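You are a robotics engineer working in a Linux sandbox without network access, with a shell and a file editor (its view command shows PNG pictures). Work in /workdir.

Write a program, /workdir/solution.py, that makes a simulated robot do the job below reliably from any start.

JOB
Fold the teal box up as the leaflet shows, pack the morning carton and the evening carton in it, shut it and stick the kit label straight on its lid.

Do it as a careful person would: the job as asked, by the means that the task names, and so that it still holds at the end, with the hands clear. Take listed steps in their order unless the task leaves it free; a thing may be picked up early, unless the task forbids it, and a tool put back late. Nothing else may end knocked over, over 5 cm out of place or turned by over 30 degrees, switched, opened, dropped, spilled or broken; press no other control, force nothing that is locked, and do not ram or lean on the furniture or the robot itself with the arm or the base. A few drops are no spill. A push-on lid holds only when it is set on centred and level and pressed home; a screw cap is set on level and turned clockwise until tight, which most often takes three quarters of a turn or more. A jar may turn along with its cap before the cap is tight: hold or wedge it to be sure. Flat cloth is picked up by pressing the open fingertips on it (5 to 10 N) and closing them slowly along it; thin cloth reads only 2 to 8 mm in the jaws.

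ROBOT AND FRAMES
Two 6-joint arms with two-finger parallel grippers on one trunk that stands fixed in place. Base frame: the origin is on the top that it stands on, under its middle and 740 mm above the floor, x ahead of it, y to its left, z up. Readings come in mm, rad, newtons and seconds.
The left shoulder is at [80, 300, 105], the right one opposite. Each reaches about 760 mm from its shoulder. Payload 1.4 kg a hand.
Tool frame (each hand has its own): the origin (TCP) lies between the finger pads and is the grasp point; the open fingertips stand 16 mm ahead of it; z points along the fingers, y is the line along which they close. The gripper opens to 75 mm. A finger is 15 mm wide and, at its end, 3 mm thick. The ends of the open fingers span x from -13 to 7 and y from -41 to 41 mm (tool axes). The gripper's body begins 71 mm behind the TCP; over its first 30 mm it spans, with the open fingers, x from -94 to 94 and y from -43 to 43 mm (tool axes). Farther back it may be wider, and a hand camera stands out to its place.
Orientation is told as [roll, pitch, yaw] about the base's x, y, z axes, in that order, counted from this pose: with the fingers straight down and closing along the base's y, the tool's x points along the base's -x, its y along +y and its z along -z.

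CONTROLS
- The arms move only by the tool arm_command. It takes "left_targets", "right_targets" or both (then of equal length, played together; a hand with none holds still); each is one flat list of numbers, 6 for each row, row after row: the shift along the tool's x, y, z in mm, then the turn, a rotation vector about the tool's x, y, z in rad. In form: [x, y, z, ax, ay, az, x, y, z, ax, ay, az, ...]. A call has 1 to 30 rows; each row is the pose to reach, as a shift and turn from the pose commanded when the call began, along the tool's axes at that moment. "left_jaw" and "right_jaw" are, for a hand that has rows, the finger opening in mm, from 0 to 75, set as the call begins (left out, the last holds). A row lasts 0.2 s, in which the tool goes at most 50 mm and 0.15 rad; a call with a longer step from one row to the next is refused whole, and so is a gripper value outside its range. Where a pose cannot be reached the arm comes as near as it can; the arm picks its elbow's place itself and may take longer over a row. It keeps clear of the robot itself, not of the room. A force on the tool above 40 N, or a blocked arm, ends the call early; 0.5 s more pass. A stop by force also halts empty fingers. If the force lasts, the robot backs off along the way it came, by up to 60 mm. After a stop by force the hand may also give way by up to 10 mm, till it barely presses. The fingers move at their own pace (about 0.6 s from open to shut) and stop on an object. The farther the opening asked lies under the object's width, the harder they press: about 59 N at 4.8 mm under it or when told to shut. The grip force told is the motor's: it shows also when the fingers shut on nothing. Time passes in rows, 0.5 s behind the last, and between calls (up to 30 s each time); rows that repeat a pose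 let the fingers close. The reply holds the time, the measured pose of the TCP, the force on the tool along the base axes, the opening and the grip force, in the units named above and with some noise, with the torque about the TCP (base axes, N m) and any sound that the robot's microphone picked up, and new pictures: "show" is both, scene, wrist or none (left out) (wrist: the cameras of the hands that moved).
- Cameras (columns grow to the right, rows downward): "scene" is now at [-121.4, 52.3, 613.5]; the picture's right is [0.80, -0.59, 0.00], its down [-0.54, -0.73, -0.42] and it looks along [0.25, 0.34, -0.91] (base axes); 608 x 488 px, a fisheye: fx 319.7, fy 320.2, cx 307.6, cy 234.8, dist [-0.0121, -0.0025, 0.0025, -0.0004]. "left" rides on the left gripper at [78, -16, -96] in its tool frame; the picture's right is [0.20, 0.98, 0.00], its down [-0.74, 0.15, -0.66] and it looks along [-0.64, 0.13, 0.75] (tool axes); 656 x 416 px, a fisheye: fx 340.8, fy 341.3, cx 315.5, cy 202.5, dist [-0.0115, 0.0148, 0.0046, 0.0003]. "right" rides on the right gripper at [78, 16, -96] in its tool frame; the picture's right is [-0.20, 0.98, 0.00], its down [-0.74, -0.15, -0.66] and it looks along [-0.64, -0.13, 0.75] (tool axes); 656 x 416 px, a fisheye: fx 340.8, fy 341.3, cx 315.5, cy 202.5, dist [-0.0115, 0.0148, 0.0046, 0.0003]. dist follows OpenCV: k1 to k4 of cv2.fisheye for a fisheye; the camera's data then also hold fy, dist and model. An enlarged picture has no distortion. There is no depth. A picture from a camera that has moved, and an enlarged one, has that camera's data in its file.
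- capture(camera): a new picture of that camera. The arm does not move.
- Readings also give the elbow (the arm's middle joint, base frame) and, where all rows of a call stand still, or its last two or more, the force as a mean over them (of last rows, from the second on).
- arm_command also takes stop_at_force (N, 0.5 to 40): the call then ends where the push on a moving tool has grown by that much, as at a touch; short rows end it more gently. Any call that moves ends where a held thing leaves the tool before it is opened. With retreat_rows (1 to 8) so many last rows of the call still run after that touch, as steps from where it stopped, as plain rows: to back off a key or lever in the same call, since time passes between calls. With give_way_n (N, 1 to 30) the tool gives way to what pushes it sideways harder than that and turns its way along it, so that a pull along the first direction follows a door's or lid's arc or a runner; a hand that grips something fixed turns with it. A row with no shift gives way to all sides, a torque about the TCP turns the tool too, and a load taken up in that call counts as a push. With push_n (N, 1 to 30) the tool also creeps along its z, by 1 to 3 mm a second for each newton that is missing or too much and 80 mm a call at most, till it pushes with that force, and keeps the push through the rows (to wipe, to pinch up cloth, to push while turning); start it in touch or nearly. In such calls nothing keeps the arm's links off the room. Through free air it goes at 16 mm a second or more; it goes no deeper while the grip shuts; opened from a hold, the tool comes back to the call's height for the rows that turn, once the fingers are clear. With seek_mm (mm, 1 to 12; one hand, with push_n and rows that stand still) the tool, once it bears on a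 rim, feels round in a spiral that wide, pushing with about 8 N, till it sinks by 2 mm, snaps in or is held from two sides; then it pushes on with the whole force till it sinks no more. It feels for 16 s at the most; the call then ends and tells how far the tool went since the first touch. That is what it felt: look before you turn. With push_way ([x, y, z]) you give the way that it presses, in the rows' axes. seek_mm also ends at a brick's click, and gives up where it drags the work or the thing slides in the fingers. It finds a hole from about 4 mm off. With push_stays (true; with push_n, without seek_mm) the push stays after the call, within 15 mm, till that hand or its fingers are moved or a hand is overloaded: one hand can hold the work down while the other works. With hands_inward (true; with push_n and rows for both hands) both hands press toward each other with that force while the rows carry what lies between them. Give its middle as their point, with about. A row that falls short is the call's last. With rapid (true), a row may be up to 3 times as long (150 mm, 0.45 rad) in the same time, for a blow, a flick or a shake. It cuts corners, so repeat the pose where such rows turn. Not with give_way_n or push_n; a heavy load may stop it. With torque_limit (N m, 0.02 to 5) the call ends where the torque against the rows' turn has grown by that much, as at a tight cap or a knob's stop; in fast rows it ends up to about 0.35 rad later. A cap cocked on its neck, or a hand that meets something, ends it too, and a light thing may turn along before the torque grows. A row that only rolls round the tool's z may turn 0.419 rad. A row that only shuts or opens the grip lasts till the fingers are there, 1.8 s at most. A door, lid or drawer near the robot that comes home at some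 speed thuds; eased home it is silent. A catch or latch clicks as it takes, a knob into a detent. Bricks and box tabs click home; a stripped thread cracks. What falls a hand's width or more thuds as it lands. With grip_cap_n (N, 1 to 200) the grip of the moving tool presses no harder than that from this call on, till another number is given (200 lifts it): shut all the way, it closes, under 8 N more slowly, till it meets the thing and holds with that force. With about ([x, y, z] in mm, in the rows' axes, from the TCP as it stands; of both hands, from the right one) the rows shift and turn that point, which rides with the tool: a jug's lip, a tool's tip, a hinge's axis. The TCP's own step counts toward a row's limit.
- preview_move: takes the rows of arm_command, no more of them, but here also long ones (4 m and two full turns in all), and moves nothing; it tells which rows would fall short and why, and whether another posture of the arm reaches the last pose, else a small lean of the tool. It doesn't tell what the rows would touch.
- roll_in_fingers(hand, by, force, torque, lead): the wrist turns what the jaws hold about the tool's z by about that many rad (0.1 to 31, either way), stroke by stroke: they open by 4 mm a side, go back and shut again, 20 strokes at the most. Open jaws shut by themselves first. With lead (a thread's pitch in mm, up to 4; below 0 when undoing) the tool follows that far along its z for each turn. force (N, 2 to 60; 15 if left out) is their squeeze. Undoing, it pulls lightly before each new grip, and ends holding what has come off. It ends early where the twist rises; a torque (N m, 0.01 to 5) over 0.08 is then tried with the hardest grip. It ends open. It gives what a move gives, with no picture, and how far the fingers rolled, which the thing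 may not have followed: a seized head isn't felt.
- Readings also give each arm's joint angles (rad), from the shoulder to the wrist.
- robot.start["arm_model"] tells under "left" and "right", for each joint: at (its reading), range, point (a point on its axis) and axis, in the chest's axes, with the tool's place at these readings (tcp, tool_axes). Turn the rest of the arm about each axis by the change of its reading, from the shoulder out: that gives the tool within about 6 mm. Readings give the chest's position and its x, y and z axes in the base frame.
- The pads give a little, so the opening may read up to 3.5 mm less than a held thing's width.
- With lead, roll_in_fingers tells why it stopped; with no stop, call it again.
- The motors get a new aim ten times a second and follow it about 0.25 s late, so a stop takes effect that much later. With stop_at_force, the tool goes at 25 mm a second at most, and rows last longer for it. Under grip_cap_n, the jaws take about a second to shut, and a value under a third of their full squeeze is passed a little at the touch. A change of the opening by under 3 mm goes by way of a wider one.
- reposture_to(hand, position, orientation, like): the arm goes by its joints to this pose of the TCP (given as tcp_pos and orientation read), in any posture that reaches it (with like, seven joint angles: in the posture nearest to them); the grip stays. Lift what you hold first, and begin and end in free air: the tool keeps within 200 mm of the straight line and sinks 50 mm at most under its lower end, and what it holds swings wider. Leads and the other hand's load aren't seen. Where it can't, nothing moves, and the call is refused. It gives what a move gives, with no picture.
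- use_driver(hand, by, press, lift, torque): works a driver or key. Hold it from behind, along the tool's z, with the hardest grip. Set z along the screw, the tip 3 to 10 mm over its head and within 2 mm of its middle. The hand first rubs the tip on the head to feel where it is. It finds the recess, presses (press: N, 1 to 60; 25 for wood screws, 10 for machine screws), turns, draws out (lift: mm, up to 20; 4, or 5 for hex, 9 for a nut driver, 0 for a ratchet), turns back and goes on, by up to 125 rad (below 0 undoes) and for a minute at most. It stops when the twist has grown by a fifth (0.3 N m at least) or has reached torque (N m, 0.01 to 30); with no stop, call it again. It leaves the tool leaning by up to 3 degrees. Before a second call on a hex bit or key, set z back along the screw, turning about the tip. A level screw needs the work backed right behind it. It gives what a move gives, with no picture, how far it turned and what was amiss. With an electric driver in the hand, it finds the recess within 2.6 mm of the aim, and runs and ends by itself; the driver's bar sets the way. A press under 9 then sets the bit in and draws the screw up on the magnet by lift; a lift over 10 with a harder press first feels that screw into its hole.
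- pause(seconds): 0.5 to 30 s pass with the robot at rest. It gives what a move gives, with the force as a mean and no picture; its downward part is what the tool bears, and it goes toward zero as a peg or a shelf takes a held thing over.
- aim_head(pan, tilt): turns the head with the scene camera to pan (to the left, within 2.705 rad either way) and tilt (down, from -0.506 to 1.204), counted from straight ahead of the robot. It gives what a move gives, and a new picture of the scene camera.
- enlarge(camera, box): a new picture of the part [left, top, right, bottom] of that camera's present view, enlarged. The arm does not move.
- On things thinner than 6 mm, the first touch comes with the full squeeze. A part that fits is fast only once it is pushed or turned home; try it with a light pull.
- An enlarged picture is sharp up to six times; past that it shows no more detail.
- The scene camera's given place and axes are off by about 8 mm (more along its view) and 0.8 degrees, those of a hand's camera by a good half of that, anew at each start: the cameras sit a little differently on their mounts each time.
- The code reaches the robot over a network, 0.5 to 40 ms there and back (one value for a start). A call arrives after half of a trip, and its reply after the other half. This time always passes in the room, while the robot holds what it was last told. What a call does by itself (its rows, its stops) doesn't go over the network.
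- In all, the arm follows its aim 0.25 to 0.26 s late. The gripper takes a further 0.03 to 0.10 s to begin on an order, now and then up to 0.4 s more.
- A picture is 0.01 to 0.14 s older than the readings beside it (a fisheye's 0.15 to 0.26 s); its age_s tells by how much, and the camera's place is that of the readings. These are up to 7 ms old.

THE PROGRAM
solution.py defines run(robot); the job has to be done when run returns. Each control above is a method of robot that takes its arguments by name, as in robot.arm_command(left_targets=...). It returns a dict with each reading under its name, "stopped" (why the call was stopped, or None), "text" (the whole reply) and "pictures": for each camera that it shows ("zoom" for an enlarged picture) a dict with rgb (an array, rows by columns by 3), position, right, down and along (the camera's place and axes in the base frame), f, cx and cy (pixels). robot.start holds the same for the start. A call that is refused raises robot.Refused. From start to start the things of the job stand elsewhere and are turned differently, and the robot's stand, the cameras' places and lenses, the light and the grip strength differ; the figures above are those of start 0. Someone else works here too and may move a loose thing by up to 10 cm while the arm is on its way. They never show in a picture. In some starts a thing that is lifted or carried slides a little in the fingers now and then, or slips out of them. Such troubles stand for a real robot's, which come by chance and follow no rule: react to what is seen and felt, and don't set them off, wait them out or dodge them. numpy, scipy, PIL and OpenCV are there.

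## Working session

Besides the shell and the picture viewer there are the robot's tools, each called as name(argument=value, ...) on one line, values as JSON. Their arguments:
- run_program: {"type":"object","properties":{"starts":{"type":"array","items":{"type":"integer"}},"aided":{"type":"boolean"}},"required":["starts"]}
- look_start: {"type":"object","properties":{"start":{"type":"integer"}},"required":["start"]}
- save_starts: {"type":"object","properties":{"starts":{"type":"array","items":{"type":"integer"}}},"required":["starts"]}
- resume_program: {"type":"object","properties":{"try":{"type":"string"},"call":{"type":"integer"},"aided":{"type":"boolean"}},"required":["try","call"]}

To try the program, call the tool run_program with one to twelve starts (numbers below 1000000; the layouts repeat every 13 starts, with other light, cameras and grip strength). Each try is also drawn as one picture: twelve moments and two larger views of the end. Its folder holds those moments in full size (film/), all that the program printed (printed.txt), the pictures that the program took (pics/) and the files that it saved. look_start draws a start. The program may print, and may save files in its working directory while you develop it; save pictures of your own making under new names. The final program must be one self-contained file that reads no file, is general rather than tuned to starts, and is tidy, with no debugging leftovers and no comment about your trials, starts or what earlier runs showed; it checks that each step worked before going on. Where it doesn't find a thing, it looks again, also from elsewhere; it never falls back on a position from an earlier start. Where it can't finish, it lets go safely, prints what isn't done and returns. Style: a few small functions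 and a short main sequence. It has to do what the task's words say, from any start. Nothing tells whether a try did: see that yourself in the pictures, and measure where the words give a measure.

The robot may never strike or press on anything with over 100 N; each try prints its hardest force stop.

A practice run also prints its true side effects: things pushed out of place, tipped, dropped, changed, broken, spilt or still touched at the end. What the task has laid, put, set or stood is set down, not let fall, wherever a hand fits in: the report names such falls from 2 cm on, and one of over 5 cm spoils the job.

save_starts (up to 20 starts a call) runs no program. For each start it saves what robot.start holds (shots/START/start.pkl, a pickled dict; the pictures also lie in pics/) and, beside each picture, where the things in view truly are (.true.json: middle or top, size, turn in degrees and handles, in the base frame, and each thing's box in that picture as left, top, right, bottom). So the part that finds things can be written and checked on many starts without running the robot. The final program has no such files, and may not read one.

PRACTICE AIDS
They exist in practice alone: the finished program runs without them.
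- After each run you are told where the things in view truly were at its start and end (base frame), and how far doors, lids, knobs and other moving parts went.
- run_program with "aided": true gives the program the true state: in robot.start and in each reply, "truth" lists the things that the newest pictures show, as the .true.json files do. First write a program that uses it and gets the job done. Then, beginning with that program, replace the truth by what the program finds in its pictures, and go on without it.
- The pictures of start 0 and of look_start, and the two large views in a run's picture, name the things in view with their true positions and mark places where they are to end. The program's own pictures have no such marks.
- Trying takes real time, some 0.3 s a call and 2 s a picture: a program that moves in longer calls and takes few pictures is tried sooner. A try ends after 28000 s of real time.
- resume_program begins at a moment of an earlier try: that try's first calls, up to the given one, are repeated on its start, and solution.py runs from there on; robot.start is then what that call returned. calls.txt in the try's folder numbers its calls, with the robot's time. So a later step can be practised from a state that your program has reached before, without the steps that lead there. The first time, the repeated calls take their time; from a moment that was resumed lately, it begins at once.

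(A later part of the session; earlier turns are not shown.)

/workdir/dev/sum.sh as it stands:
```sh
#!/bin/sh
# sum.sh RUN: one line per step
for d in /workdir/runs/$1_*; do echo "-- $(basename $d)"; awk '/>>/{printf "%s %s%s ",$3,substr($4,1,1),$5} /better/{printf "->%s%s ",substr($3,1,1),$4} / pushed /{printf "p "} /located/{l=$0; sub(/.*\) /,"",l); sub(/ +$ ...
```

run_program(starts=[0,1,2,3,4,5,7,10,11,12], aided=true)

```text
start 0: the program ran to its end; ended at 662 s after 306 calls; force stops 0; side effects: tk box on the floor; picture: runs/074_start0/film.png
truly, at the start (base frame, mm): teal box middle [231.0, 252.0, 2.0], turned 76.0 degrees; morning carton middle [290.0, -126.0, 9.0], turned 3.0 degrees; teal box inside top [227.0, 253.0, 3.0], turned 76.0 degrees; evening carton middle [86.0, -130.0, 9.0], turned -33.0 degrees; kit label middle [52.0, 531.0, 75.0], turned 52.0 degrees; teal box right front ear middle [335.0, 337.0, 2.0], turned to -0.0 degrees (shut 90.0, open 0.0); teal box front wall middle [310.0, 233.0, 2.0], turned to 0.0 degrees (shut 90.0, open 0.0); teal box right outer wall middle [260.0, 367.0, 2.0], turned to -0.0 degrees (shut 90.0, open 0.0); teal box right wall top middle [268.0, 399.0, 2.0], turned to -0.0 degrees (shut 90.0, open 0.0); teal box right inner wall middle [276.0, 430.0, 2.0], turned to -0.0 degrees (shut 90.0, open 0.0); teal box left front ear middle [282.0, 129.0, 2.0], turned to -0.0 degrees (shut 90.0, open 0.0); teal box right back ear middle [180.0, 376.0, 2.0], turned to 0.0 degrees (shut 90.0, open 0.0); teal box back wall middle [153.0, 272.0, 2.0], turned to -0.0 degrees (shut 90.0, open 0.0); teal box left outer wall middle [203.0, 138.0, 2.0], turned to -0.0 degrees (shut 90.0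, open 0.0); teal box left wall top middle [194.0, 106.0, 2.0], turned to -0.0 degrees (shut 90.0, open 0.0); teal box left back ear middle [128.0, 168.0, 2.0], turned to 0.0 degrees (shut 90.0, open 0.0)
truly, at the end (base frame, mm): teal box middle [1262.0, 55.0, -689.0], turned 165.0 degrees; morning carton middle [290.0, -126.0, 9.0], turned 3.0 degrees; teal box inside top [1262.0, 52.0, -692.0], turned 165.0 degrees; evening carton middle [86.0, -130.0, 9.0], turned -33.0 degrees; kit label middle [52.0, 531.0, 75.0], turned 52.0 degrees; red tray middle [150.0, -640.0, 18.0], turned 90.0 degrees; label feeder middle [21.0, 555.0, 38.0], turned 52.0 degrees
truly, parts that move: teal box right front ear turns from 90 (shut) to 0 (open) degrees: -0 at the start, -0 to 144 on the way, 83.4 at the end; teal box front wall turns from 90 (shut) to 0 (open) degrees: 0 at the start, 0 to 100.6 on the way, 54 at the end; teal box right outer wall turns from 90 (shut) to 0 (open) degrees: -0 at the start, -1.2 to 90.7 on the way, 39.4 at the end; teal box right wall top turns from 90 (shut) to 0 (open) degrees: -0 at the start, -2.3 to 14 on the way, 1.2 at the end; teal box right inner wall turns from 90 (shut) to 0 (open) degrees: -0 at the start, -2.3 to 8.5 on the way, 0.1 at the end; teal box left front ear turns from 90 (shut) to 0 (open) degrees: -0 at the start, -0 to 152.1 on the way, 88.7 at the end; teal box right back ear turns from 90 (shut) to 0 (open) degrees: 0 at the start, -1.3 to 143.6 on the way, 83.3 at the end; teal box back wall turns from 90 (shut) to 0 (open) degrees: -0 at the start, -0.1 to 85.7 on the way, 79.4 at the end

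start 1: the program ran to its end; ended at 191 s after 131 calls; force stops 0; side effects: tk box on the floor; picture: runs/074_start1/film.png
truly, at the start (base frame, mm): teal box middle [199.0, -129.0, 2.0], turned 125.0 degrees; morning carton middle [187.0, -470.0, 9.0], turned 18.0 degrees; teal box inside top [196.0, -131.0, 3.0], turned 125.0 degrees; evening carton middle [65.0, -475.0, 9.0], turned 57.0 degrees; kit label middle [228.0, 170.0, 75.0], turned 94.0 degrees; teal box left inner wall middle [304.0, -279.0, 2.0], turned to -0.0 degrees (shut 90.0, open 0.0); teal box left wall top middle [285.0, -253.0, 2.0], turned to -0.0 degrees (shut 90.0, open 0.0); teal box left front ear middle [326.0, -171.0, 2.0], turned to -0.0 degrees (shut 90.0, open 0.0); teal box left outer wall middle [267.0, -226.0, 2.0], turned to -0.0 degrees (shut 90.0, open 0.0); teal box left back ear middle [195.0, -262.0, 2.0], turned to 0.0 degrees (shut 90.0, open 0.0); label feeder middle [188.0, 167.0, 38.0], turned 94.0 degrees; teal box front wall middle [266.0, -83.0, 2.0], turned to 0.0 degrees (shut 90.0, open 0.0); teal box left lid wing middle [124.0, -301.0, 2.0], turned to 0.0 degrees (shut 90.0, open 0.0); teal box back wall middle [133.0, -175.0, 2.0], turned to -0.0 degrees (shut 90.0, open 0.0); teal box lid middle [68.0, -220.0, 2.0], turned to -0.0 degrees (shut 90.0, open 0.0); teal box right front ear middle [203.0, 5.0, 2.0], turned to -0.0 degrees (shut 90.0, open 0.0)
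truly, at the end (base frame, mm): teal box middle [676.0, 108.0, -738.0], turned -127.0 degrees; morning carton middle [187.0, -470.0, 9.0], turned 18.0 degrees; teal box inside top [672.0, 110.0, -740.0], turned -127.0 degrees; evening carton middle [65.0, -475.0, 9.0], turned 57.0 degrees; kit label middle [228.0, 170.0, 75.0], turned 94.0 degrees; label feeder middle [188.0, 167.0, 38.0], turned 94.0 degrees
truly, parts that move: teal box left inner wall turns from 90 (shut) to 0 (open) degrees: -0 at the start, -1.3 to -0 on the way, -0.5 at the end; teal box left wall top turns from 90 (shut) to 0 (open) degrees: -0 at the start, -1.3 to -0 on the way, -0.4 at the end; teal box left front ear turns from 90 (shut) to 0 (open) degrees: -0 at the start, -0 to 0.2 on the way, 0.2 at the end; teal box left outer wall turns from 90 (shut) to 0 (open) degrees: -0 at the start, -1.5 to 0.7 on the way, 0.6 at the end; teal box left back ear turns from 90 (shut) to 0 (open) degrees: 0 at the start, 0 to 0 on the way, 0 at the end; teal box front wall turns from 90 (shut) to 0 (open) degrees: 0 at the start, 0 to 0.1 on the way, 0.1 at the end; teal box left lid wing turns from 90 (shut) to 0 (open) degrees: 0 at the start, 0 to 0 on the way, 0 at the end; teal box back wall turns from 90 (shut) to 0 (open) degrees: -0 at the start, -0.1 to -0 on the way, -0 at the end

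start 2: the program ran to its end; ended at 230 s after 168 calls; force stops 0; side effects: none; picture: runs/074_start2/film.png
truly, at the start (base frame, mm): teal box middle [240.0, -308.0, 2.0], turned 83.0 degrees; morning carton middle [29.0, -480.0, 9.0], turned -102.0 degrees; teal box inside top [236.0, -308.0, 3.0], turned 83.0 degrees; evening carton middle [181.0, -645.0, 9.0], turned 31.0 degrees; kit label middle [186.0, 142.0, 75.0], turned 117.0 degrees; teal box front wall middle [321.0, -318.0, 2.0], turned to -0.0 degrees (shut 90.0, open 0.0); teal box right front ear middle [332.0, -211.0, 2.0], turned to -0.0 degrees (shut 90.0, open 0.0); teal box left front ear middle [307.0, -424.0, 2.0], turned to -0.0 degrees (shut 90.0, open 0.0); teal box right outer wall middle [255.0, -191.0, 2.0], turned to -0.0 degrees (shut 90.0, open 0.0); teal box right wall top middle [259.0, -158.0, 2.0], turned to -0.0 degrees (shut 90.0, open 0.0); teal box right inner wall middle [262.0, -127.0, 2.0], turned to -0.0 degrees (shut 90.0, open 0.0); teal box left outer wall middle [226.0, -425.0, 2.0], turned to -0.0 degrees (shut 90.0, open 0.0); teal box back wall middle [160.0, -298.0, 2.0], turned to -0.0 degrees (shut 90.0, open 0.0); teal box left wall top middle [222.0, -458.0, 2.0], turned to -0.0 degrees (shut 90.0, open 0.0); teal box right back ear middle [174.0, -192.0, 2.0], turned to 0.0 degrees (shut 90.0, open 0.0); teal box left inner wall middle [218.0, -490.0, 2.0], turned to -0.0 degrees (shut 90.0, open 0.0)
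truly, at the end (base frame, mm): teal box middle [240.0, -308.0, 2.0], turned 83.0 degrees; morning carton middle [29.0, -480.0, 9.0], turned -102.0 degrees; teal box inside top [236.0, -308.0, 3.0], turned 83.0 degrees; evening carton middle [181.0, -645.0, 9.0], turned 31.0 degrees; kit label middle [186.0, 142.0, 75.0], turned 117.0 degrees; teal box left front ear middle [307.0, -424.0, 2.0], turned to -0.0 degrees (shut 90.0, open 0.0); teal box front wall middle [321.0, -318.0, 2.0], turned to -0.0 degrees (shut 90.0, open 0.0); teal box left outer wall middle [226.0, -425.0, 2.0], turned to -0.0 degrees (shut 90.0, open 0.0); teal box left wall top middle [222.0, -458.0, 2.0], turned to -0.0 degrees (shut 90.0, open 0.0); teal box left inner wall middle [218.0, -490.0, 2.0], turned to -0.0 degrees (shut 90.0, open 0.0); teal box right front ear middle [332.0, -211.0, 2.0], turned to -0.0 degrees (shut 90.0, open 0.0); teal box back wall middle [160.0, -298.0, 2.0], turned to -0.0 degrees (shut 90.0, open 0.0); teal box right outer wall middle [255.0, -191.0, 2.0], turned to -0.0 degrees (shut 90.0, open 0.0); teal box right wall top middle [259.0, -158.0, 2.0], turned to -0.0 degrees (shut 90.0, open 0.0); teal box right back ear middle [174.0, -192.0, 2.0], turned to 0.0 degrees (shut 90.0, open 0.0); teal box left lid wing middle [69.0, -387.0, 2.0], turned to 0.0 degrees (shut 90.0, open 0.0)
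truly, parts that move: teal box front wall turns from 90 (shut) to 0 (open) degrees: -0 at the start, -0 to -0 on the way, -0 at the end; teal box right front ear turns from 90 (shut) to 0 (open) degrees: -0 at the start, -0 to -0 on the way, -0 at the end; teal box left front ear turns from 90 (shut) to 0 (open) degrees: -0 at the start, -0 to -0 on the way, -0 at the end; teal box right outer wall turns from 90 (shut) to 0 (open) degrees: -0 at the start, -0 to -0 on the way, -0 at the end; teal box right wall top turns from 90 (shut) to 0 (open) degrees: -0 at the start, -0 to -0 on the way, -0 at the end; teal box right inner wall turns from 90 (shut) to 0 (open) degrees: -0 at the start, -0 to -0 on the way, -0 at the end; teal box left outer wall turns from 90 (shut) to 0 (open) degrees: -0 at the start, -0 to -0 on the way, -0 at the end; teal box back wall turns from 90 (shut) to 0 (open) degrees: -0 at the start, -0 to -0 on the way, -0 at the end
Stopped: not to be seen: morning. Not done: folding the box up, packing the cartons, shutting the box, sticking the label on.

start 3: the program ran to its end; ended at 761 s after 339 calls; force stops 0; side effects: tk box right side is still touched; tk box right inner is still touched; tk box right dust is still touched; picture: runs/074_start3/film.png
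truly, at the start (base frame, mm): teal box middle [187.0, 137.0, 2.0], turned 58.0 degrees; morning carton middle [224.0, -156.0, 9.0], turned -128.0 degrees; teal box inside top [184.0, 139.0, 3.0], turned 58.0 degrees; evening carton middle [43.0, -148.0, 9.0], turned 5.0 degrees; kit label middle [146.0, 476.0, 75.0], turned 88.0 degrees; teal box right inner wall middle [284.0, 292.0, 2.0], turned to -0.0 degrees (shut 90.0, open 0.0); teal box right wall top middle [267.0, 265.0, 2.0], turned to -0.0 degrees (shut 90.0, open 0.0); teal box right front ear middle [312.0, 186.0, 2.0], turned to -0.0 degrees (shut 90.0, open 0.0); teal box right outer wall middle [250.0, 237.0, 2.0], turned to -0.0 degrees (shut 90.0, open 0.0); teal box right back ear middle [177.0, 270.0, 2.0], turned to 0.0 degrees (shut 90.0, open 0.0); teal box front wall middle [255.0, 94.0, 2.0], turned to 0.0 degrees (shut 90.0, open 0.0); teal box right lid wing middle [103.0, 306.0, 2.0], turned to 0.0 degrees (shut 90.0, open 0.0); teal box back wall middle [118.0, 180.0, 2.0], turned to -0.0 degrees (shut 90.0, open 0.0); label feeder middle [106.0, 478.0, 38.0], turned 88.0 degrees; teal box left front ear middle [197.0, 4.0, 2.0], turned to -0.0 degrees (shut 90.0, open 0.0); teal box lid middle [51.0, 222.0, 2.0], turned to -0.0 degrees (shut 90.0, open 0.0)
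truly, at the end (base frame, mm): teal box middle [365.0, -320.0, 196.0], turned -114.0 degrees; morning carton middle [231.0, -159.0, 9.0], turned -129.0 degrees; evening carton middle [43.0, -148.0, 9.0], turned 5.0 degrees; kit label middle [146.0, 476.0, 75.0], turned 88.0 degrees; teal box right inner wall middle [335.0, -385.0, 224.0], turned to 65.4 degrees (shut 90.0, open 0.0); teal box right outer wall middle [327.0, -402.0, 220.0], turned to 90.4 degrees (shut 90.0, open 0.0); teal box right front ear middle [299.0, -385.0, 220.0], turned to 90.1 degrees (shut 90.0, open 0.0); teal box right wall top middle [328.0, -400.0, 250.0], turned to 90.5 degrees (shut 90.0, open 0.0); teal box right back ear middle [357.0, -412.0, 221.0], turned to 89.9 degrees (shut 90.0, open 0.0); teal box front wall middle [314.0, -299.0, 224.0], turned to 83.8 degrees (shut 90.0, open 0.0); teal box right lid wing middle [361.0, -414.0, 301.0], turned to 79.9 degrees (shut 90.0, open 0.0); teal box back wall middle [413.0, -344.0, 227.0], turned to 84.6 degrees (shut 90.0, open 0.0); teal box lid middle [414.0, -350.0, 306.0], turned to 3.4 degrees (shut 90.0, open 0.0); teal box left back ear middle [431.0, -253.0, 232.0], turned to 74.7 degrees (shut 90.0, open 0.0); teal box left front ear middle [370.0, -213.0, 231.0], turned to 42.9 degrees (shut 90.0, open 0.0); teal box tuck flap middle [413.0, -354.0, 381.0], turned to -0.9 degrees (shut 90.0, open 0.0)
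truly, parts that move: teal box right inner wall turns from 90 (shut) to 0 (open) degrees: -0 at the start, -1.5 to 66.1 on the way, 65.4 at the end; teal box right wall top turns from 90 (shut) to 0 (open) degrees: -0 at the start, -1.6 to 96.6 on the way, 90.5 at the end; teal box right front ear turns from 90 (shut) to 0 (open) degrees: -0 at the start, -0 to 148 on the way, 90.1 at the end; teal box right outer wall turns from 90 (shut) to 0 (open) degrees: -0 at the start, -2 to 90.5 on the way, 90.4 at the end; teal box right back ear turns from 90 (shut) to 0 (open) degrees: 0 at the start, -1.4 to 146.1 on the way, 89.9 at the end; teal box front wall turns from 90 (shut) to 0 (open) degrees: 0 at the start, -0.1 to 100.4 on the way, 83.8 at the end; teal box right lid wing turns from 90 (shut) to 0 (open) degrees: 0 at the start, 0 to 105.8 on the way, 79.9 at the end; teal box back wall turns from 90 (shut) to 0 (open) degrees: -0 at the start, -0.2 to 92.8 on the way, 84.6 at the end

start 4: the program ran to its end; ended at 901 s after 393 calls; force stops 0; side effects: tk box left roll is still touched; tk box left inner is still touched; tk box right front ear is still touched; tk box right back ear is still touched; picture: runs/074_start4/film.png
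truly, at the start (base frame, mm): teal box middle [133.0, -89.0, 2.0], turned -75.0 degrees; morning carton middle [34.0, 162.0, 9.0], turned -162.0 degrees; teal box inside top [137.0, -88.0, 3.0], turned -75.0 degrees; evening carton middle [225.0, 220.0, 9.0], turned -73.0 degrees; kit label middle [243.0, -424.0, 75.0], turned -94.0 degrees; label feeder middle [283.0, -427.0, 38.0], turned -94.0 degrees; teal box right lid wing middle [314.0, -143.0, 2.0], turned to 0.0 degrees (shut 90.0, open 0.0); teal box right back ear middle [238.0, -173.0, 2.0], turned to 0.0 degrees (shut 90.0, open 0.0); teal box right inner wall middle [180.0, -266.0, 2.0], turned to -0.0 degrees (shut 90.0, open 0.0); teal box right wall top middle [172.0, -235.0, 2.0], turned to -0.0 degrees (shut 90.0, open 0.0); teal box right outer wall middle [163.0, -203.0, 2.0], turned to -0.0 degrees (shut 90.0, open 0.0); teal box tuck flap middle [362.0, -29.0, 2.0], turned to -0.0 degrees (shut 90.0, open 0.0); teal box lid middle [288.0, -48.0, 2.0], turned to -0.0 degrees (shut 90.0, open 0.0); teal box left lid wing middle [264.0, 47.0, 2.0], turned to 0.0 degrees (shut 90.0, open 0.0); box leaflet middle [503.0, -2.0, 133.0], turned -87.0 degrees; teal box back wall middle [212.0, -68.0, 2.0], turned to -0.0 degrees (shut 90.0, open 0.0)
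truly, at the end (base frame, mm): teal box middle [273.0, -77.0, 2.0], turned -85.0 degrees; morning carton middle [34.0, 162.0, 9.0], turned -162.0 degrees; teal box inside top [277.0, -77.0, 3.0], turned -85.0 degrees; evening carton middle [172.0, 252.0, 9.0], turned -67.0 degrees; kit label middle [243.0, -424.0, 75.0], turned -94.0 degrees; teal box right back ear middle [312.0, -164.0, 31.0], turned to 78.8 degrees (shut 90.0, open 0.0); teal box right front ear middle [250.0, -172.0, 30.0], turned to 69.7 degrees (shut 90.0, open 0.0); teal box left wall top middle [265.0, 8.0, 64.0], turned to 17.4 degrees (shut 90.0, open 0.0); teal box left inner wall middle [266.0, -1.0, 94.0], turned to -1.5 degrees (shut 90.0, open 0.0); teal box right outer wall middle [283.0, -195.0, 2.0], turned to 0.9 degrees (shut 90.0, open 0.0); teal box left outer wall middle [265.0, 10.0, 31.0], turned to 91.1 degrees (shut 90.0, open 0.0); teal box left front ear middle [236.0, -3.0, 30.0], turned to 109.9 degrees (shut 90.0, open 0.0); teal box left back ear middle [298.0, 6.0, 31.0], turned to 100.8 degrees (shut 90.0, open 0.0); teal box right lid wing middle [326.0, -164.0, 112.0], turned to 52.0 degrees (shut 90.0, open 0.0); teal box right wall top middle [285.0, -228.0, 3.0], turned to 0.6 degrees (shut 90.0, open 0.0); teal box left lid wing middle [312.0, -8.0, 112.0], turned to 122.4 degrees (shut 90.0, open 0.0)
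truly, parts that move: teal box right lid wing turns from 90 (shut) to 0 (open) degrees: 0 at the start, -1.4 to 52.4 on the way, 52 at the end; teal box right back ear turns from 90 (shut) to 0 (open) degrees: 0 at the start, -1.9 to 141.9 on the way, 78.8 at the end; teal box right inner wall turns from 90 (shut) to 0 (open) degrees: -0 at the start, -1.3 to 0.3 on the way, 0.2 at the end; teal box right wall top turns from 90 (shut) to 0 (open) degrees: -0 at the start, -1.4 to 0.7 on the way, 0.6 at the end; teal box right outer wall turns from 90 (shut) to 0 (open) degrees: -0 at the start, -1.9 to 1.8 on the way, 0.9 at the end; teal box tuck flap turns from 90 (shut) to 0 (open) degrees: -0 at the start, -14 to 0.2 on the way, 0.1 at the end; teal box lid turns from 90 (shut) to 0 (open) degrees: -0 at the start, -1.5 to 11.8 on the way, 0.2 at the end; teal box left lid wing turns from 90 (shut) to 0 (open) degrees: 0 at the start, 0 to 122.4 on the way, 122.4 at the end

start 5: the program ran to its end; ended at 455 s after 217 calls; force stops 2, the hardest at 40 N; side effects: none; picture: runs/074_start5/film.png
truly, at the start (base frame, mm): teal box middle [173.0, 134.0, 2.0], turned 104.0 degrees; morning carton middle [195.0, -190.0, 9.0], turned 50.0 degrees; teal box inside top [169.0, 133.0, 3.0], turned 104.0 degrees; evening carton middle [31.0, -116.0, 9.0], turned -81.0 degrees; kit label middle [139.0, 497.0, 75.0], turned 99.0 degrees; teal box right front ear middle [223.0, 257.0, 2.0], turned to -0.0 degrees (shut 90.0, open 0.0); teal box front wall middle [251.0, 154.0, 2.0], turned to 0.0 degrees (shut 90.0, open 0.0); teal box right outer wall middle [144.0, 248.0, 2.0], turned to -0.0 degrees (shut 90.0, open 0.0); teal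 box right wall top middle [136.0, 280.0, 2.0], turned to -0.0 degrees (shut 90.0, open 0.0); teal box right inner wall middle [128.0, 311.0, 2.0], turned to -0.0 degrees (shut 90.0, open 0.0); teal box left front ear middle [276.0, 49.0, 2.0], turned to -0.0 degrees (shut 90.0, open 0.0); teal box left inner wall middle [217.0, -43.0, 2.0], turned to -0.0 degrees (shut 90.0, open 0.0); teal box right back ear middle [69.0, 219.0, 2.0], turned to 0.0 degrees (shut 90.0, open 0.0); teal box left outer wall middle [201.0, 19.0, 2.0], turned to -0.0 degrees (shut 90.0, open 0.0); teal box left wall top middle [209.0, -12.0, 2.0], turned to -0.0 degrees (shut 90.0, open 0.0); label feeder middle [99.0, 490.0, 38.0], turned 99.0 degrees
truly, at the end (base frame, mm): teal box middle [192.0, 133.0, 2.0], turned -93.0 degrees; morning carton middle [195.0, -190.0, 9.0], turned 50.0 degrees; teal box inside top [196.0, 133.0, 3.0], turned -93.0 degrees; evening carton middle [31.0, -116.0, 9.0], turned -81.0 degrees; kit label middle [139.0, 497.0, 75.0], turned 99.0 degrees; teal box front wall middle [112.0, 137.0, 2.0], turned to 0.1 degrees (shut 90.0, open 0.0); teal box left front ear middle [118.0, 244.0, 2.0], turned to 0.3 degrees (shut 90.0, open 0.0); teal box left outer wall middle [198.0, 251.0, 2.0], turned to 0.0 degrees (shut 90.0, open 0.0); teal box left wall top middle [200.0, 284.0, 2.0], turned to -0.0 degrees (shut 90.0, open 0.0); teal box right front ear middle [108.0, 30.0, 2.0], turned to 0.4 degrees (shut 90.0, open 0.0); teal box left inner wall middle [201.0, 316.0, 2.0], turned to 0.0 degrees (shut 90.0, open 0.0); teal box back wall middle [263.0, 130.0, 24.0], turned to 49.5 degrees (shut 90.0, open 0.0); teal box left back ear middle [267.0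, 237.0, 23.0], turned to 0.0 degrees (shut 90.0, open 0.0); teal box right outer wall middle [187.0, 15.0, 2.0], turned to 0.0 degrees (shut 90.0, open 0.0); teal box left lid wing middle [318.0, 226.0, 85.0], turned to 1.1 degrees (shut 90.0, open 0.0); teal box lid middle [314.0, 127.0, 85.0], turned to 1.0 degrees (shut 90.0, open 0.0)
truly, parts that move: teal box right front ear turns from 90 (shut) to 0 (open) degrees: -0 at the start, -0 to 0.4 on the way, 0.4 at the end; teal box front wall turns from 90 (shut) to 0 (open) degrees: 0 at the start, -0.1 to 0.6 on the way, 0.1 at the end; teal box right outer wall turns from 90 (shut) to 0 (open) degrees: -0 at the start, -0.1 to 0.4 on the way, 0 at the end; teal box right wall top turns from 90 (shut) to 0 (open) degrees: -0 at the start, -0 to -0 on the way, 0 at the end; teal box right inner wall turns from 90 (shut) to 0 (open) degrees: -0 at the start, -0 to -0 on the way, -0 at the end; teal box left front ear turns from 90 (shut) to 0 (open) degrees: -0 at the start, -0 to 0.3 on the way, 0.3 at the end; teal box left inner wall turns from 90 (shut) to 0 (open) degrees: -0 at the start, -2.8 to 0.1 on the way, 0 at the end; teal box right back ear turns from 90 (shut) to 0 (open) degrees: 0 at the start, 0 to 0.2 on the way, 0.1 at the end

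start 7: the program ran to its end; ended at 1022 s after 486 calls; force stops 1, the hardest at 40 N; side effects: tk box front is still touched; picture: runs/074_start7/film.png
truly, at the start (base frame, mm): teal box middle [190.0, 196.0, 2.0], turned 79.0 degrees; morning carton middle [204.0, -224.0, 9.0], turned -160.0 degrees; teal box inside top [186.0, 197.0, 3.0], turned 79.0 degrees; evening carton middle [51.0, -125.0, 9.0], turned -166.0 degrees; kit label middle [224.0, 475.0, 75.0], turned 93.0 degrees; teal box right front ear middle [288.0, 287.0, 2.0], turned to -0.0 degrees (shut 90.0, open 0.0); teal box front wall middle [269.0, 181.0, 2.0], turned to -0.0 degrees (shut 90.0, open 0.0); teal box right wall top middle [218.0, 345.0, 2.0], turned to -0.0 degrees (shut 90.0, open 0.0); teal box right outer wall middle [212.0, 312.0, 2.0], turned to 0.0 degrees (shut 90.0, open 0.0); teal box right inner wall middle [224.0, 376.0, 2.0], turned to -0.0 degrees (shut 90.0, open 0.0); teal box right back ear middle [132.0, 317.0, 2.0], turned to 0.0 degrees (shut 90.0, open 0.0); teal box left front ear middle [248.0, 76.0, 2.0], turned to -0.0 degrees (shut 90.0, open 0.0); label feeder middle [184.0, 472.0, 38.0], turned 93.0 degrees; teal box back wall middle [110.0, 212.0, 2.0], turned to 0.0 degrees (shut 90.0, open 0.0); teal box left outer wall middle [168.0, 81.0, 2.0], turned to -0.0 degrees (shut 90.0, open 0.0); teal box left wall top middle [162.0, 48.0, 2.0], turned to -0.0 degrees (shut 90.0, open 0.0)
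truly, at the end (base frame, mm): teal box middle [263.0, 53.0, 2.0], turned -91.0 degrees; morning carton middle [204.0, -224.0, 9.0], turned -160.0 degrees; teal box inside top [267.0, 53.0, 3.0], turned -91.0 degrees; evening carton middle [51.0, -125.0, 9.0], turned -166.0 degrees; teal box right front ear middle [232.0, -33.0, 30.0], turned to 86.5 degrees (shut 90.0, open 0.0); teal box left front ear middle [234.0, 145.0, 30.0], turned to 73.3 degrees (shut 90.0, open 0.0); teal box front wall middle [211.0, 54.0, 31.0], turned to 88.4 degrees (shut 90.0, open 0.0); teal box left back ear middle [301.0, 144.0, 33.0], turned to 71.1 degrees (shut 90.0, open 0.0); teal box right outer wall middle [262.0, -57.0, 22.0], turned to 44.1 degrees (shut 90.0, open 0.0); teal box left outer wall middle [266.0, 171.0, 2.0], turned to 0.0 degrees (shut 90.0, open 0.0); teal box left wall top middle [266.0, 203.0, 2.0], turned to 0.2 degrees (shut 90.0, open 0.0); teal box right wall top middle [261.0, -80.0, 45.0], turned to 7.9 degrees (shut 90.0, open 0.0); teal box left lid wing middle [321.0, 141.0, 112.0], turned to 54.3 degrees (shut 90.0, open 0.0); teal box right back ear middle [297.0, -37.0, 34.0], turned to 80.6 degrees (shut 90.0, open 0.0); teal box left inner wall middle [267.0, 235.0, 2.0], turned to 0.2 degrees (shut 90.0, open 0.0); teal box right inner wall middle [261.0, -99.0, 71.0], turned to 1.0 degrees (shut 90.0, open 0.0)
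truly, parts that move: teal box right front ear turns from 90 (shut) to 0 (open) degrees: -0 at the start, -0 to 148.3 on the way, 86.5 at the end; teal box front wall turns from 90 (shut) to 0 (open) degrees: -0 at the start, -0.1 to 100.7 on the way, 88.4 at the end; teal box right wall top turns from 90 (shut) to 0 (open) degrees: -0 at the start, -0 to 23.6 on the way, 7.9 at the end; teal box right outer wall turns from 90 (shut) to 0 (open) degrees: 0 at the start, -0.1 to 90.5 on the way, 44.1 at the end; teal box right inner wall turns from 90 (shut) to 0 (open) degrees: -0 at the start, -4.4 to 9.9 on the way, 1 at the end; teal box right back ear turns from 90 (shut) to 0 (open) degrees: 0 at the start, -4.7 to 140.5 on the way, 80.6 at the end; teal box left front ear turns from 90 (shut) to 0 (open) degrees: -0 at the start, -0 to 156.2 on the way, 73.3 at the end; teal box back wall turns from 90 (shut) to 0 (open) degrees: 0 at the start, -0.1 to 93.2 on the way, 79.1 at the end

start 10: the program ran to its end; ended at 824 s after 367 calls; force stops 0; side effects: tk box right inner is still touched; tk box left front ear is still touched; tk box left dust is still touched; tk box left back ear is still touched; picture: runs/074_start10/film.png
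truly, at the start (base frame, mm): teal box middle [262.0, -20.0, 2.0], turned 93.0 degrees; morning carton middle [205.0, -449.0, 9.0], turned 78.0 degrees; teal box inside top [258.0, -20.0, 3.0], turned 93.0 degrees; evening carton middle [261.0, -321.0, 9.0], turned 141.0 degrees; kit label middle [266.0, 375.0, 75.0], turned 127.0 degrees; label feeder middle [234.0, 351.0, 38.0], turned 127.0 degrees; teal box left inner wall middle [273.0, -202.0, 2.0], turned to -0.0 degrees (shut 90.0, open 0.0); teal box left wall top middle [271.0, -170.0, 2.0], turned to -0.0 degrees (shut 90.0, open 0.0); teal box left front ear middle [348.0, -122.0, 2.0], turned to -0.0 degrees (shut 90.0, open 0.0); teal box right inner wall middle [251.0, 163.0, 2.0], turned to -0.0 degrees (shut 90.0, open 0.0); teal box left outer wall middle [269.0, -138.0, 2.0], turned to -0.0 degrees (shut 90.0, open 0.0); teal box right front ear middle [335.0, 92.0, 2.0], turned to -0.0 degrees (shut 90.0, open 0.0); teal box right wall top middle [253.0, 131.0, 2.0], turned to -0.0 degrees (shut 90.0, open 0.0); teal box right outer wall middle [255.0, 98.0, 2.0], turned to -0.0 degrees (shut 90.0, open 0.0); teal box left back ear middle [189.0, -132.0, 2.0], turned to 0.0 degrees (shut 90.0, open 0.0); teal box front wall middle [342.0, -15.0, 2.0], turned to 0.0 degrees (shut 90.0, open 0.0)
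truly, at the end (base frame, mm): teal box middle [264.0, 4.0, 1.0], turned -80.0 degrees; morning carton middle [205.0, -449.0, 9.0], turned 78.0 degrees; teal box inside top [268.0, 5.0, 3.0], turned -80.0 degrees; evening carton middle [261.0, -321.0, 9.0], turned 141.0 degrees; kit label middle [266.0, 375.0, 75.0], turned 127.0 degrees; teal box right inner wall middle [283.0, -109.0, 92.0], turned to 1.0 degrees (shut 90.0, open 0.0); teal box right wall top middle [282.0, -104.0, 60.0], turned to 9.2 degrees (shut 90.0, open 0.0); teal box left front ear middle [199.0, 65.0, 34.0], turned to 128.5 degrees (shut 90.0, open 0.0); teal box left back ear middle [279.0, 87.0, 28.0], turned to 105.6 degrees (shut 90.0, open 0.0); teal box right lid wing middle [305.0, -72.0, 111.0], turned to 77.1 degrees (shut 90.0, open 0.0); teal box right outer wall middle [280.0, -93.0, 29.0], turned to 69.5 degrees (shut 90.0, open 0.0); teal box front wall middle [196.0, -7.0, 25.0], turned to 53.2 degrees (shut 90.0, open 0.0); teal box back wall middle [313.0, 13.0, 31.0], turned to 92.8 degrees (shut 90.0, open 0.0); teal box right back ear middle [305.0, -75.0, 28.0], turned to 89.5 degrees (shut 90.0, open 0.0); teal box left outer wall middle [244.0, 121.0, 2.0], turned to 1.0 degrees (shut 90.0, open 0.0); teal box right front ear middle [228.0, -89.0, 37.0], turned to 86.1 degrees (shut 90.0, open 0.0)
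truly, parts that move: teal box left inner wall turns from 90 (shut) to 0 (open) degrees: -0 at the start, -3.7 to 0.4 on the way, 0.2 at the end; teal box left wall top turns from 90 (shut) to 0 (open) degrees: -0 at the start, -5 to 0.6 on the way, 0.3 at the end; teal box left front ear turns from 90 (shut) to 0 (open) degrees: -0 at the start, -0 to 154.8 on the way, 128.5 at the end; teal box right inner wall turns from 90 (shut) to 0 (open) degrees: -0 at the start, -0.9 to 11.7 on the way, 1 at the end; teal box left outer wall turns from 90 (shut) to 0 (open) degrees: -0 at the start, -4.2 to 1.9 on the way, 1 at the end; teal box right front ear turns from 90 (shut) to 0 (open) degrees: -0 at the start, -0 to 147.8 on the way, 86.1 at the end; teal box right wall top turns from 90 (shut) to 0 (open) degrees: -0 at the start, -0 to 26.6 on the way, 9.2 at the end; teal box right outer wall turns from 90 (shut) to 0 (open) degrees: -0 at the start, -0 to 91 on the way, 69.5 at the end

start 11: the program ran to its end; ended at 543 s after 256 calls; force stops 1, the hardest at 40 N; side effects: none; picture: runs/074_start11/film.png
truly, at the start (base frame, mm): teal box middle [128.0, -96.0, 2.0], turned -88.0 degrees; morning carton middle [9.0, 159.0, 9.0], turned -96.0 degrees; teal box inside top [132.0, -96.0, 3.0], turned -88.0 degrees; evening carton middle [277.0, 137.0, 9.0], turned 154.0 degrees; kit label middle [185.0, -477.0, 75.0], turned -90.0 degrees; box leaflet middle [454.0, -314.0, 133.0], turned -103.0 degrees; teal box right lid wing middle [292.0, -188.0, 2.0], turned to 0.0 degrees (shut 90.0, open 0.0); teal box right back ear middle [212.0, -200.0, 2.0], turned to 0.0 degrees (shut 90.0, open 0.0); teal box right inner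 wall middle [135.0, -279.0, 2.0], turned to -0.0 degrees (shut 90.0, open 0.0); label feeder middle [225.0, -477.0, 38.0], turned -90.0 degrees; teal box right wall top middle [134.0, -247.0, 2.0], turned to -0.0 degrees (shut 90.0, open 0.0); teal box right outer wall middle [133.0, -214.0, 2.0], turned to -0.0 degrees (shut 90.0, open 0.0); teal box lid middle [288.0, -89.0, 2.0], turned to -0.0 degrees (shut 90.0, open 0.0); teal box tuck flap middle [364.0, -86.0, 2.0], turned to -0.0 degrees (shut 90.0, open 0.0); teal box back wall middle [209.0, -93.0, 2.0], turned to -0.0 degrees (shut 90.0, open 0.0); teal box right front ear middle [53.0, -207.0, 2.0], turned to -0.0 degrees (shut 90.0, open 0.0)
truly, at the end (base frame, mm): teal box middle [345.0, 195.0, 67.0], turned -58.0 degrees; morning carton middle [9.0, 159.0, 9.0], turned -96.0 degrees; teal box inside top [348.0, 197.0, 64.0], turned -58.0 degrees; evening carton middle [350.0, 240.0, 9.0], turned 133.0 degrees; kit label middle [185.0, -477.0, 75.0], turned -90.0 degrees; teal box left front ear middle [287.0, 286.0, 140.0], turned to -1.2 degrees (shut 90.0, open 0.0); teal box left wall top middle [265.0, 323.0, 67.0], turned to -0.2 degrees (shut 90.0, open 0.0); teal box left inner wall middle [248.0, 350.0, 67.0], turned to -0.1 degrees (shut 90.0, open 0.0); teal box left outer wall middle [283.0, 295.0, 67.0], turned to 0.1 degrees (shut 90.0, open 0.0); box leaflet middle [454.0, -314.0, 133.0], turned -103.0 degrees; teal box front wall middle [345.0, 195.0, 140.0], turned to 52.3 degrees (shut 90.0, open 0.0); teal box left lid wing middle [399.0, 346.0, 19.0], turned to 1.3 degrees (shut 90.0, open 0.0); teal box left back ear middle [326.0, 310.0, 19.0], turned to 1.4 degrees (shut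 90.0, open 0.0); label feeder middle [225.0, -477.0, 38.0], turned -90.0 degrees; teal box lid middle [451.0, 262.0, 18.0], turned to -0.0 degrees (shut 90.0, open 0.0); teal box back wall middle [384.0, 220.0, 19.0], turned to 71.3 degrees (shut 90.0, open 0.0)
truly, parts that move: teal box right lid wing turns from 90 (shut) to 0 (open) degrees: 0 at the start, 0 to 60.8 on the way, 50.9 at the end; teal box right back ear turns from 90 (shut) to 0 (open) degrees: 0 at the start, -2.3 to 150.6 on the way, 86.8 at the end; teal box right inner wall turns from 90 (shut) to 0 (open) degrees: -0 at the start, -0 to 0.7 on the way, 0.6 at the end; teal box right wall top turns from 90 (shut) to 0 (open) degrees: -0 at the start, -0.1 to 0.9 on the way, 0.9 at the end; teal box right outer wall turns from 90 (shut) to 0 (open) degrees: -0 at the start, -1.8 to 1.5 on the way, 0 at the end; teal box lid turns from 90 (shut) to 0 (open) degrees: -0 at the start, -0.3 to 11.8 on the way, -0 at the end; teal box tuck flap turns from 90 (shut) to 0 (open) degrees: -0 at the start, -3.8 to -0 on the way, -1.1 at the end; teal box back wall turns from 90 (shut) to 0 (open) degrees: -0 at the start, -0 to 92.3 on the way, 71.3 at the end

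start 12: the program ran to its end; ended at 434 s after 216 calls; force stops 0; side effects: tk box on the floor; picture: runs/074_start12/film.png
truly, at the start (base frame, mm): teal box middle [167.0, 159.0, 2.0], turned 84.0 degrees; morning carton middle [244.0, -248.0, 9.0], turned 177.0 degrees; teal box inside top [163.0, 159.0, 3.0], turned 84.0 degrees; evening carton middle [140.0, -160.0, 9.0], turned -37.0 degrees; kit label middle [170.0, 506.0, 75.0], turned 116.0 degrees; teal box right front ear middle [257.0, 258.0, 2.0], turned to -0.0 degrees (shut 90.0, open 0.0); teal box front wall middle [247.0, 151.0, 2.0], turned to 0.0 degrees (shut 90.0, open 0.0); teal box right wall top middle [182.0, 309.0, 2.0], turned to -0.0 degrees (shut 90.0, open 0.0); teal box right inner wall middle [185.0, 341.0, 2.0], turned to -0.0 degrees (shut 90.0, open 0.0); teal box right outer wall middle [179.0, 276.0, 2.0], turned to -0.0 degrees (shut 90.0, open 0.0); teal box left front ear middle [236.0, 44.0, 2.0], turned to -0.0 degrees (shut 90.0, open 0.0); teal box right back ear middle [99.0, 274.0, 2.0], turned to 0.0 degrees (shut 90.0, open 0.0); label feeder middle [134.0, 488.0, 38.0], turned 116.0 degrees; teal box back wall middle [86.0, 167.0, 2.0], turned to -0.0 degrees (shut 90.0, open 0.0); teal box left outer wall middle [155.0, 42.0, 2.0], turned to -0.0 degrees (shut 90.0, open 0.0); teal box left inner wall middle [149.0, -23.0, 2.0], turned to -0.0 degrees (shut 90.0, open 0.0)
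truly, at the end (base frame, mm): teal box middle [257.0, 97.0, -702.0], turned -81.0 degrees; morning carton middle [244.0, -248.0, 9.0], turned 177.0 degrees; evening carton middle [140.0, -160.0, 9.0], turned -37.0 degrees; kit label middle [170.0, 506.0, 75.0], turned 116.0 degrees; label feeder middle [134.0, 488.0, 38.0], turned 116.0 degrees; red tray middle [100.0, -690.0, 18.0], turned 90.0 degrees
truly, parts that move: teal box right front ear turns from 90 (shut) to 0 (open) degrees: -0 at the start, -0 to 0.2 on the way, 0.1 at the end; teal box front wall turns from 90 (shut) to 0 (open) degrees: 0 at the start, -0.1 to 101.2 on the way, 55.1 at the end; teal box right wall top turns from 90 (shut) to 0 (open) degrees: -0 at the start, -0 to -0 on the way, 0 at the end; teal box right inner wall turns from 90 (shut) to 0 (open) degrees: -0 at the start, -0 to -0 on the way, 0 at the end; teal box right outer wall turns from 90 (shut) to 0 (open) degrees: -0 at the start, -0.6 to 0.4 on the way, 0.3 at the end; teal box left front ear turns from 90 (shut) to 0 (open) degrees: -0 at the start, -0 to 0.2 on the way, 0.2 at the end; teal box right back ear turns from 90 (shut) to 0 (open) degrees: 0 at the start, 0 to 0.1 on the way, 0.1 at the end; teal box back wall turns from 90 (shut) to 0 (open) degrees: -0 at the start, -1.2 to 90.6 on the way, 43.2 at the end
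```

```bash
cd /workdir/dev; sh sum.sh 074
```

```text
-- 074_start0
@100; p p p p p @129; lift_lid l15 B11/11 @142; bend_back r15 B39/40 @158; bend_front l15 B36/37 F55/55 @172; raise_back r15 B78/78 F55/55 @188; @189; fold_front_ear l14 B76/76 lFE87/89 @206; fold_back_ear l15 B71/72 lBE82/82 @216; @217; fold_front_ear r15 B72/72 rFE89/84 @236; fold_back_ear r15 B70/69 rBE85/83 @246; raise_side r-0 ->r14 B69/69 rO47/46 @258; close_first_side r1 ->r15 
TROUBLE the right hand is blocked ['close_first_side', 'roll_over', 'move']
[288] poor fit 0.13  
close_first_side r-165 ->r14 
TROUBLE the right hand is blocked ['move_box', 'slide', 'take_hold', 'grip_front', 'move']
[296] poor fit 0.00  
TROUBLE the box does not look as it should []
[299] poor fit 0.00  
TROUBLE the box does not look as it should []
[302] poor fit 0.00  
TROUBLE the box does not look as it should []
-- 074_start1
@93; p 
TROUBLE a pose was out of reach ['lay_out', 'push_blank', 'move']
[104] poor fit 0.16  
p p 
[118] poor fit 0.00  
TROUBLE the box does not look as it should ['lay_out', 'push_blank', 'locate']
[121] poor fit 0.00  
TROUBLE the box does not look as it should []
[124] poor fit 0.00  
TROUBLE the box does not look as it should []
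[127] poor fit 0.00  
TROUBLE the box does not look as it should []
-- 074_start10
@86; p p p 
TROUBLE the left hand is blocked ['lay_out', 'push_blank', 'move']
B-0 B1/-0 F0/0 @109; lift_lid l15 B12/11 @122; bend_back r15 B41/41  <131:the left forearm leant on something, up to 4 N> @138; bend_front l15 B37/38 F54/55 @152; raise_back r15 B79/79 F54/55 @168; @169; fold_front_ear l15 B75/75 lFE91/90 @186; fold_back_ear l-7 ->l15 B70/70 lBE80/82 @198; @199; fold_front_ear r15 B71/71 rFE89/86 @218; fold_back_ear r15 
TROUBLE the right hand is stuck ['fold_ears', 'fold_back_ear', 'fold_ear', 'fold_flap', 'follow']
fold_back_ear r4 ->r14 B70/69 rBE88/88 @246; raise_side r15 B70/70 rO47/47 @256; close_first_side r14 
TROUBLE the back wall does not stand upright ['close_first_side', 'prop_walls']
close_first_side r2 ->r14 
TROUBLE stopped in row 13 (left hand): the arm was blocked; the commanded pose is now the measured one ['close_first_side', 'prop_walls', 'wedge_ears', 'move']
close_first_side r7 ->r14 
TROUBLE the right tab did not click into its slot ['close_first_side', 'seat_tab']
-- 074_start11
@86; p @92; lift_lid l15 
TROUBLE the finger slips off the card's edge ['lift_lid']
p @116; lift_lid l10 B12/12 @129; bend_back r10 B50/48 @145; p p bend_front r11 B42/43 F54/54 @171; raise_back r-11 ->l14 B79/79 F57/58 @197; @198; fold_front_ear r4 ->r15 B74/74 rFE92/89 @226; fold_back_ear r-70 ->r14 
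TROUBLE a pose was out of reach ['fold_back_ear', 'fold_ear', 'fold_flap', 'leave', 'move']
[236] while letting go: a pose was out of reach   <236:right hand out of reach, approached as far as the arm can: row 4 (row 4: the arm would meet the robot's body; >
[237] while letting go: it found no way there; nothing moved  
[238] while letting go: it found no way there; nothing moved  
[239] while letting go: it found no way there; nothing moved  
B70/70 rFE91/89 rBE88/107 @241; fold_front_ear l-7 ->l14 
TROUBLE stopped in row 2 (left hand): the force on the tool passed its limit at 40 N (the readings are from after the stop); the commanded pose is now the measured one ['
[249] poor fit 0.00  
TROUBLE the box does not look as it should []
[252] poor fit 0.07  
TROUBLE the box does not look as it should []
-- 074_start12
@100; p p p p p p @136; lift_lid l15 B12/12 @149; bend_back l15 B46/47 @165; bend_front r9 
TROUBLE the box does not stay on its back ['bend_front', 'tip_over']
bend_back l15 B46/48 @187; p bend_front l15 
TROUBLE a pose was out of reach ['park', 'travel', 'release']
[206] poor fit 0.00   <205:heard: thud, thud>
TROUBLE the box does not look as it should []
[209] poor fit 0.00  
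TROUBLE the box does not look as it should []
[212] poor fit 0.00  
TROUBLE the box does not look as it should []
-- 074_start2
TROUBLE not to be seen: morning ['survey', 'search']
TROUBLE not to be seen: morning ['survey', 'search']
TROUBLE not to be seen: morning ['survey', 'search']
TROUBLE not to be seen: morning ['survey', 'search']
END
-- 074_start3
@100; p p p p @123; lift_lid l15 B13/13 @136; bend_back l15 B49/49 @152; bend_front r14 
TROUBLE the box does not stay on its back ['bend_front', 'tip_over']
p bend_front l15 B40/42 F55/55 @177; raise_back r15 B78/78 F55/55 @193; @194; fold_front_ear l-8 ->l15 B74/74 lFE91/94 @213; fold_back_ear l14 
TROUBLE the left hand is stuck ['fold_back_ear', 'fold_ear', 'fold_flap', 'follow']
fold_back_ear l2 ->l14 B68/67 lBE95/86 @241; @242; fold_front_ear r12 B68/68 rFE91/86 @261; fold_back_ear r9 
TROUBLE the right hand is stuck ['fold_ears', 'fold_back_ear', 'fold_ear', 'fold_flap', 'follow']
fold_back_ear r-16 ->r14 B70/70 rBE86/85 @289; raise_side r-2 ->r13 B70/70 rO47/46 @301; close_first_side r-6 ->r14 
TROUBLE the right hand is blocked ['close_first_side', 'seat_tab', 'move']
[335] poor fit 0.00  
TROUBLE the box does not look as it should []
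-- 074_start4
@86; p @92; lift_lid l15 B9/10 @109; bend_back l12 B45/44  <118:the right forearm leant on something, up to 4 N> <119:the right forearm leant on something, up to 4 N> @125; p p p p bend_front l-18 
TROUBLE the box does not stay on its back ['bend_front', 'tip_over']
bend_back r15 B51/50 @167; p p p p p bend_front l-27 
TROUBLE the box does not stay on its back ['bend_front', 'tip_over']
p bend_front l11 
TROUBLE the box does not stay on its back ['bend_front', 'tip_over']
p p p p bend_front l9 B41/42 F54/54 @243; raise_back r-13 ->l13 
TROUBLE a pose was out of reach ['move_box', 'slide', 'move']
[252] while letting go: a pose was out of reach   <252:right hand out of reach, approached as far as the arm can: row 5 (row 5: the arm would meet the robot's body; >
raise_back l-0 ->l14 B79/78 F57/57 @283; @284; fold_front_ear r14 B75/75 rFE91/89 @301; fold_back_ear r15 B70/69 rBE100/82 @311; @312; fold_front_ear l15 B70/69 lFE90/88 @331; fold_back_ear l-26 ->l14 B72/70 lBE83/83 @343; raise_side l5 ->l14 B72/71 lO48/46 @355; close_first_side l-5 ->l15 
TROUBLE the left hand is blocked ['close_first_side', 'roll_over', 'move']
-- 074_start5
@100; p 
TROUBLE stopped in row 7 (left hand): the force on the tool passed its limit at 40 N (the readings are from after the stop); the commanded pose is now the measured one ['
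p p p @129; lift_lid l15 B11/12 @143; bend_back r15 
TROUBLE stopped in row 5 (left hand): the force on the tool passed its limit at 40 N (the readings are from after the stop); the commanded pose is now the measured one ['
bend_back r13 
[173] poor fit 0.60   <167:the left forearm leant on something, up to 4 N>
B67/39 @176; bend_front r2 
TROUBLE the right hand's grasp missed ['bend_front', 'pinch']
p p bend_front r15 
TROUBLE the box does not stay on its back ['bend_front', 'tip_over']
bend_back l15 B50/50 @214; 
TROUBLE a pose was out of reach ['lay_out', 'push_blank', 'travel']
-- 074_start7
TROUBLE stopped in row 7 (right hand): the force on the tool passed its limit at 40 N (the readings are from after the stop); the commanded pose is now the measured one [
@157; p p p p p p @190; lift_lid l15 B12/12 @203; bend_back l15 B49/49 @219; bend_front r15 B43/44 F55/55 @233; raise_back l-10 ->l15 B78/78 F57/56 @259; @260; fold_front_ear l-7 ->l15 B74/74 lFE90/91 @279; fold_back_ear l15 B69/70 lBE83/84 @289; @290; fold_front_ear r15 B70/70 rFE90/86 @309; fold_back_ear r15 B72/72 rBE82/80 @319; raise_side r14 B71/70 rO47/46 @329; close_first_side r12 
TROUBLE the right tab did not click into its slot ['close_first_side', 'seat_tab']
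[366] poor fit 0.58  
raise_side r13 B70/70 rO40/44 @385; close_first_side r4 ->r14 
TROUBLE the right hand is blocked ['close_first_side', 'seat_tab', 'move']
close_first_side r-12 ->r10 
TROUBLE a pose was out of reach ['close_first_side', 'prop_walls', 'release']
close_first_side r-0 ->r10 
TROUBLE the back wall does not stand upright ['close_first_side', 'prop_walls']
```

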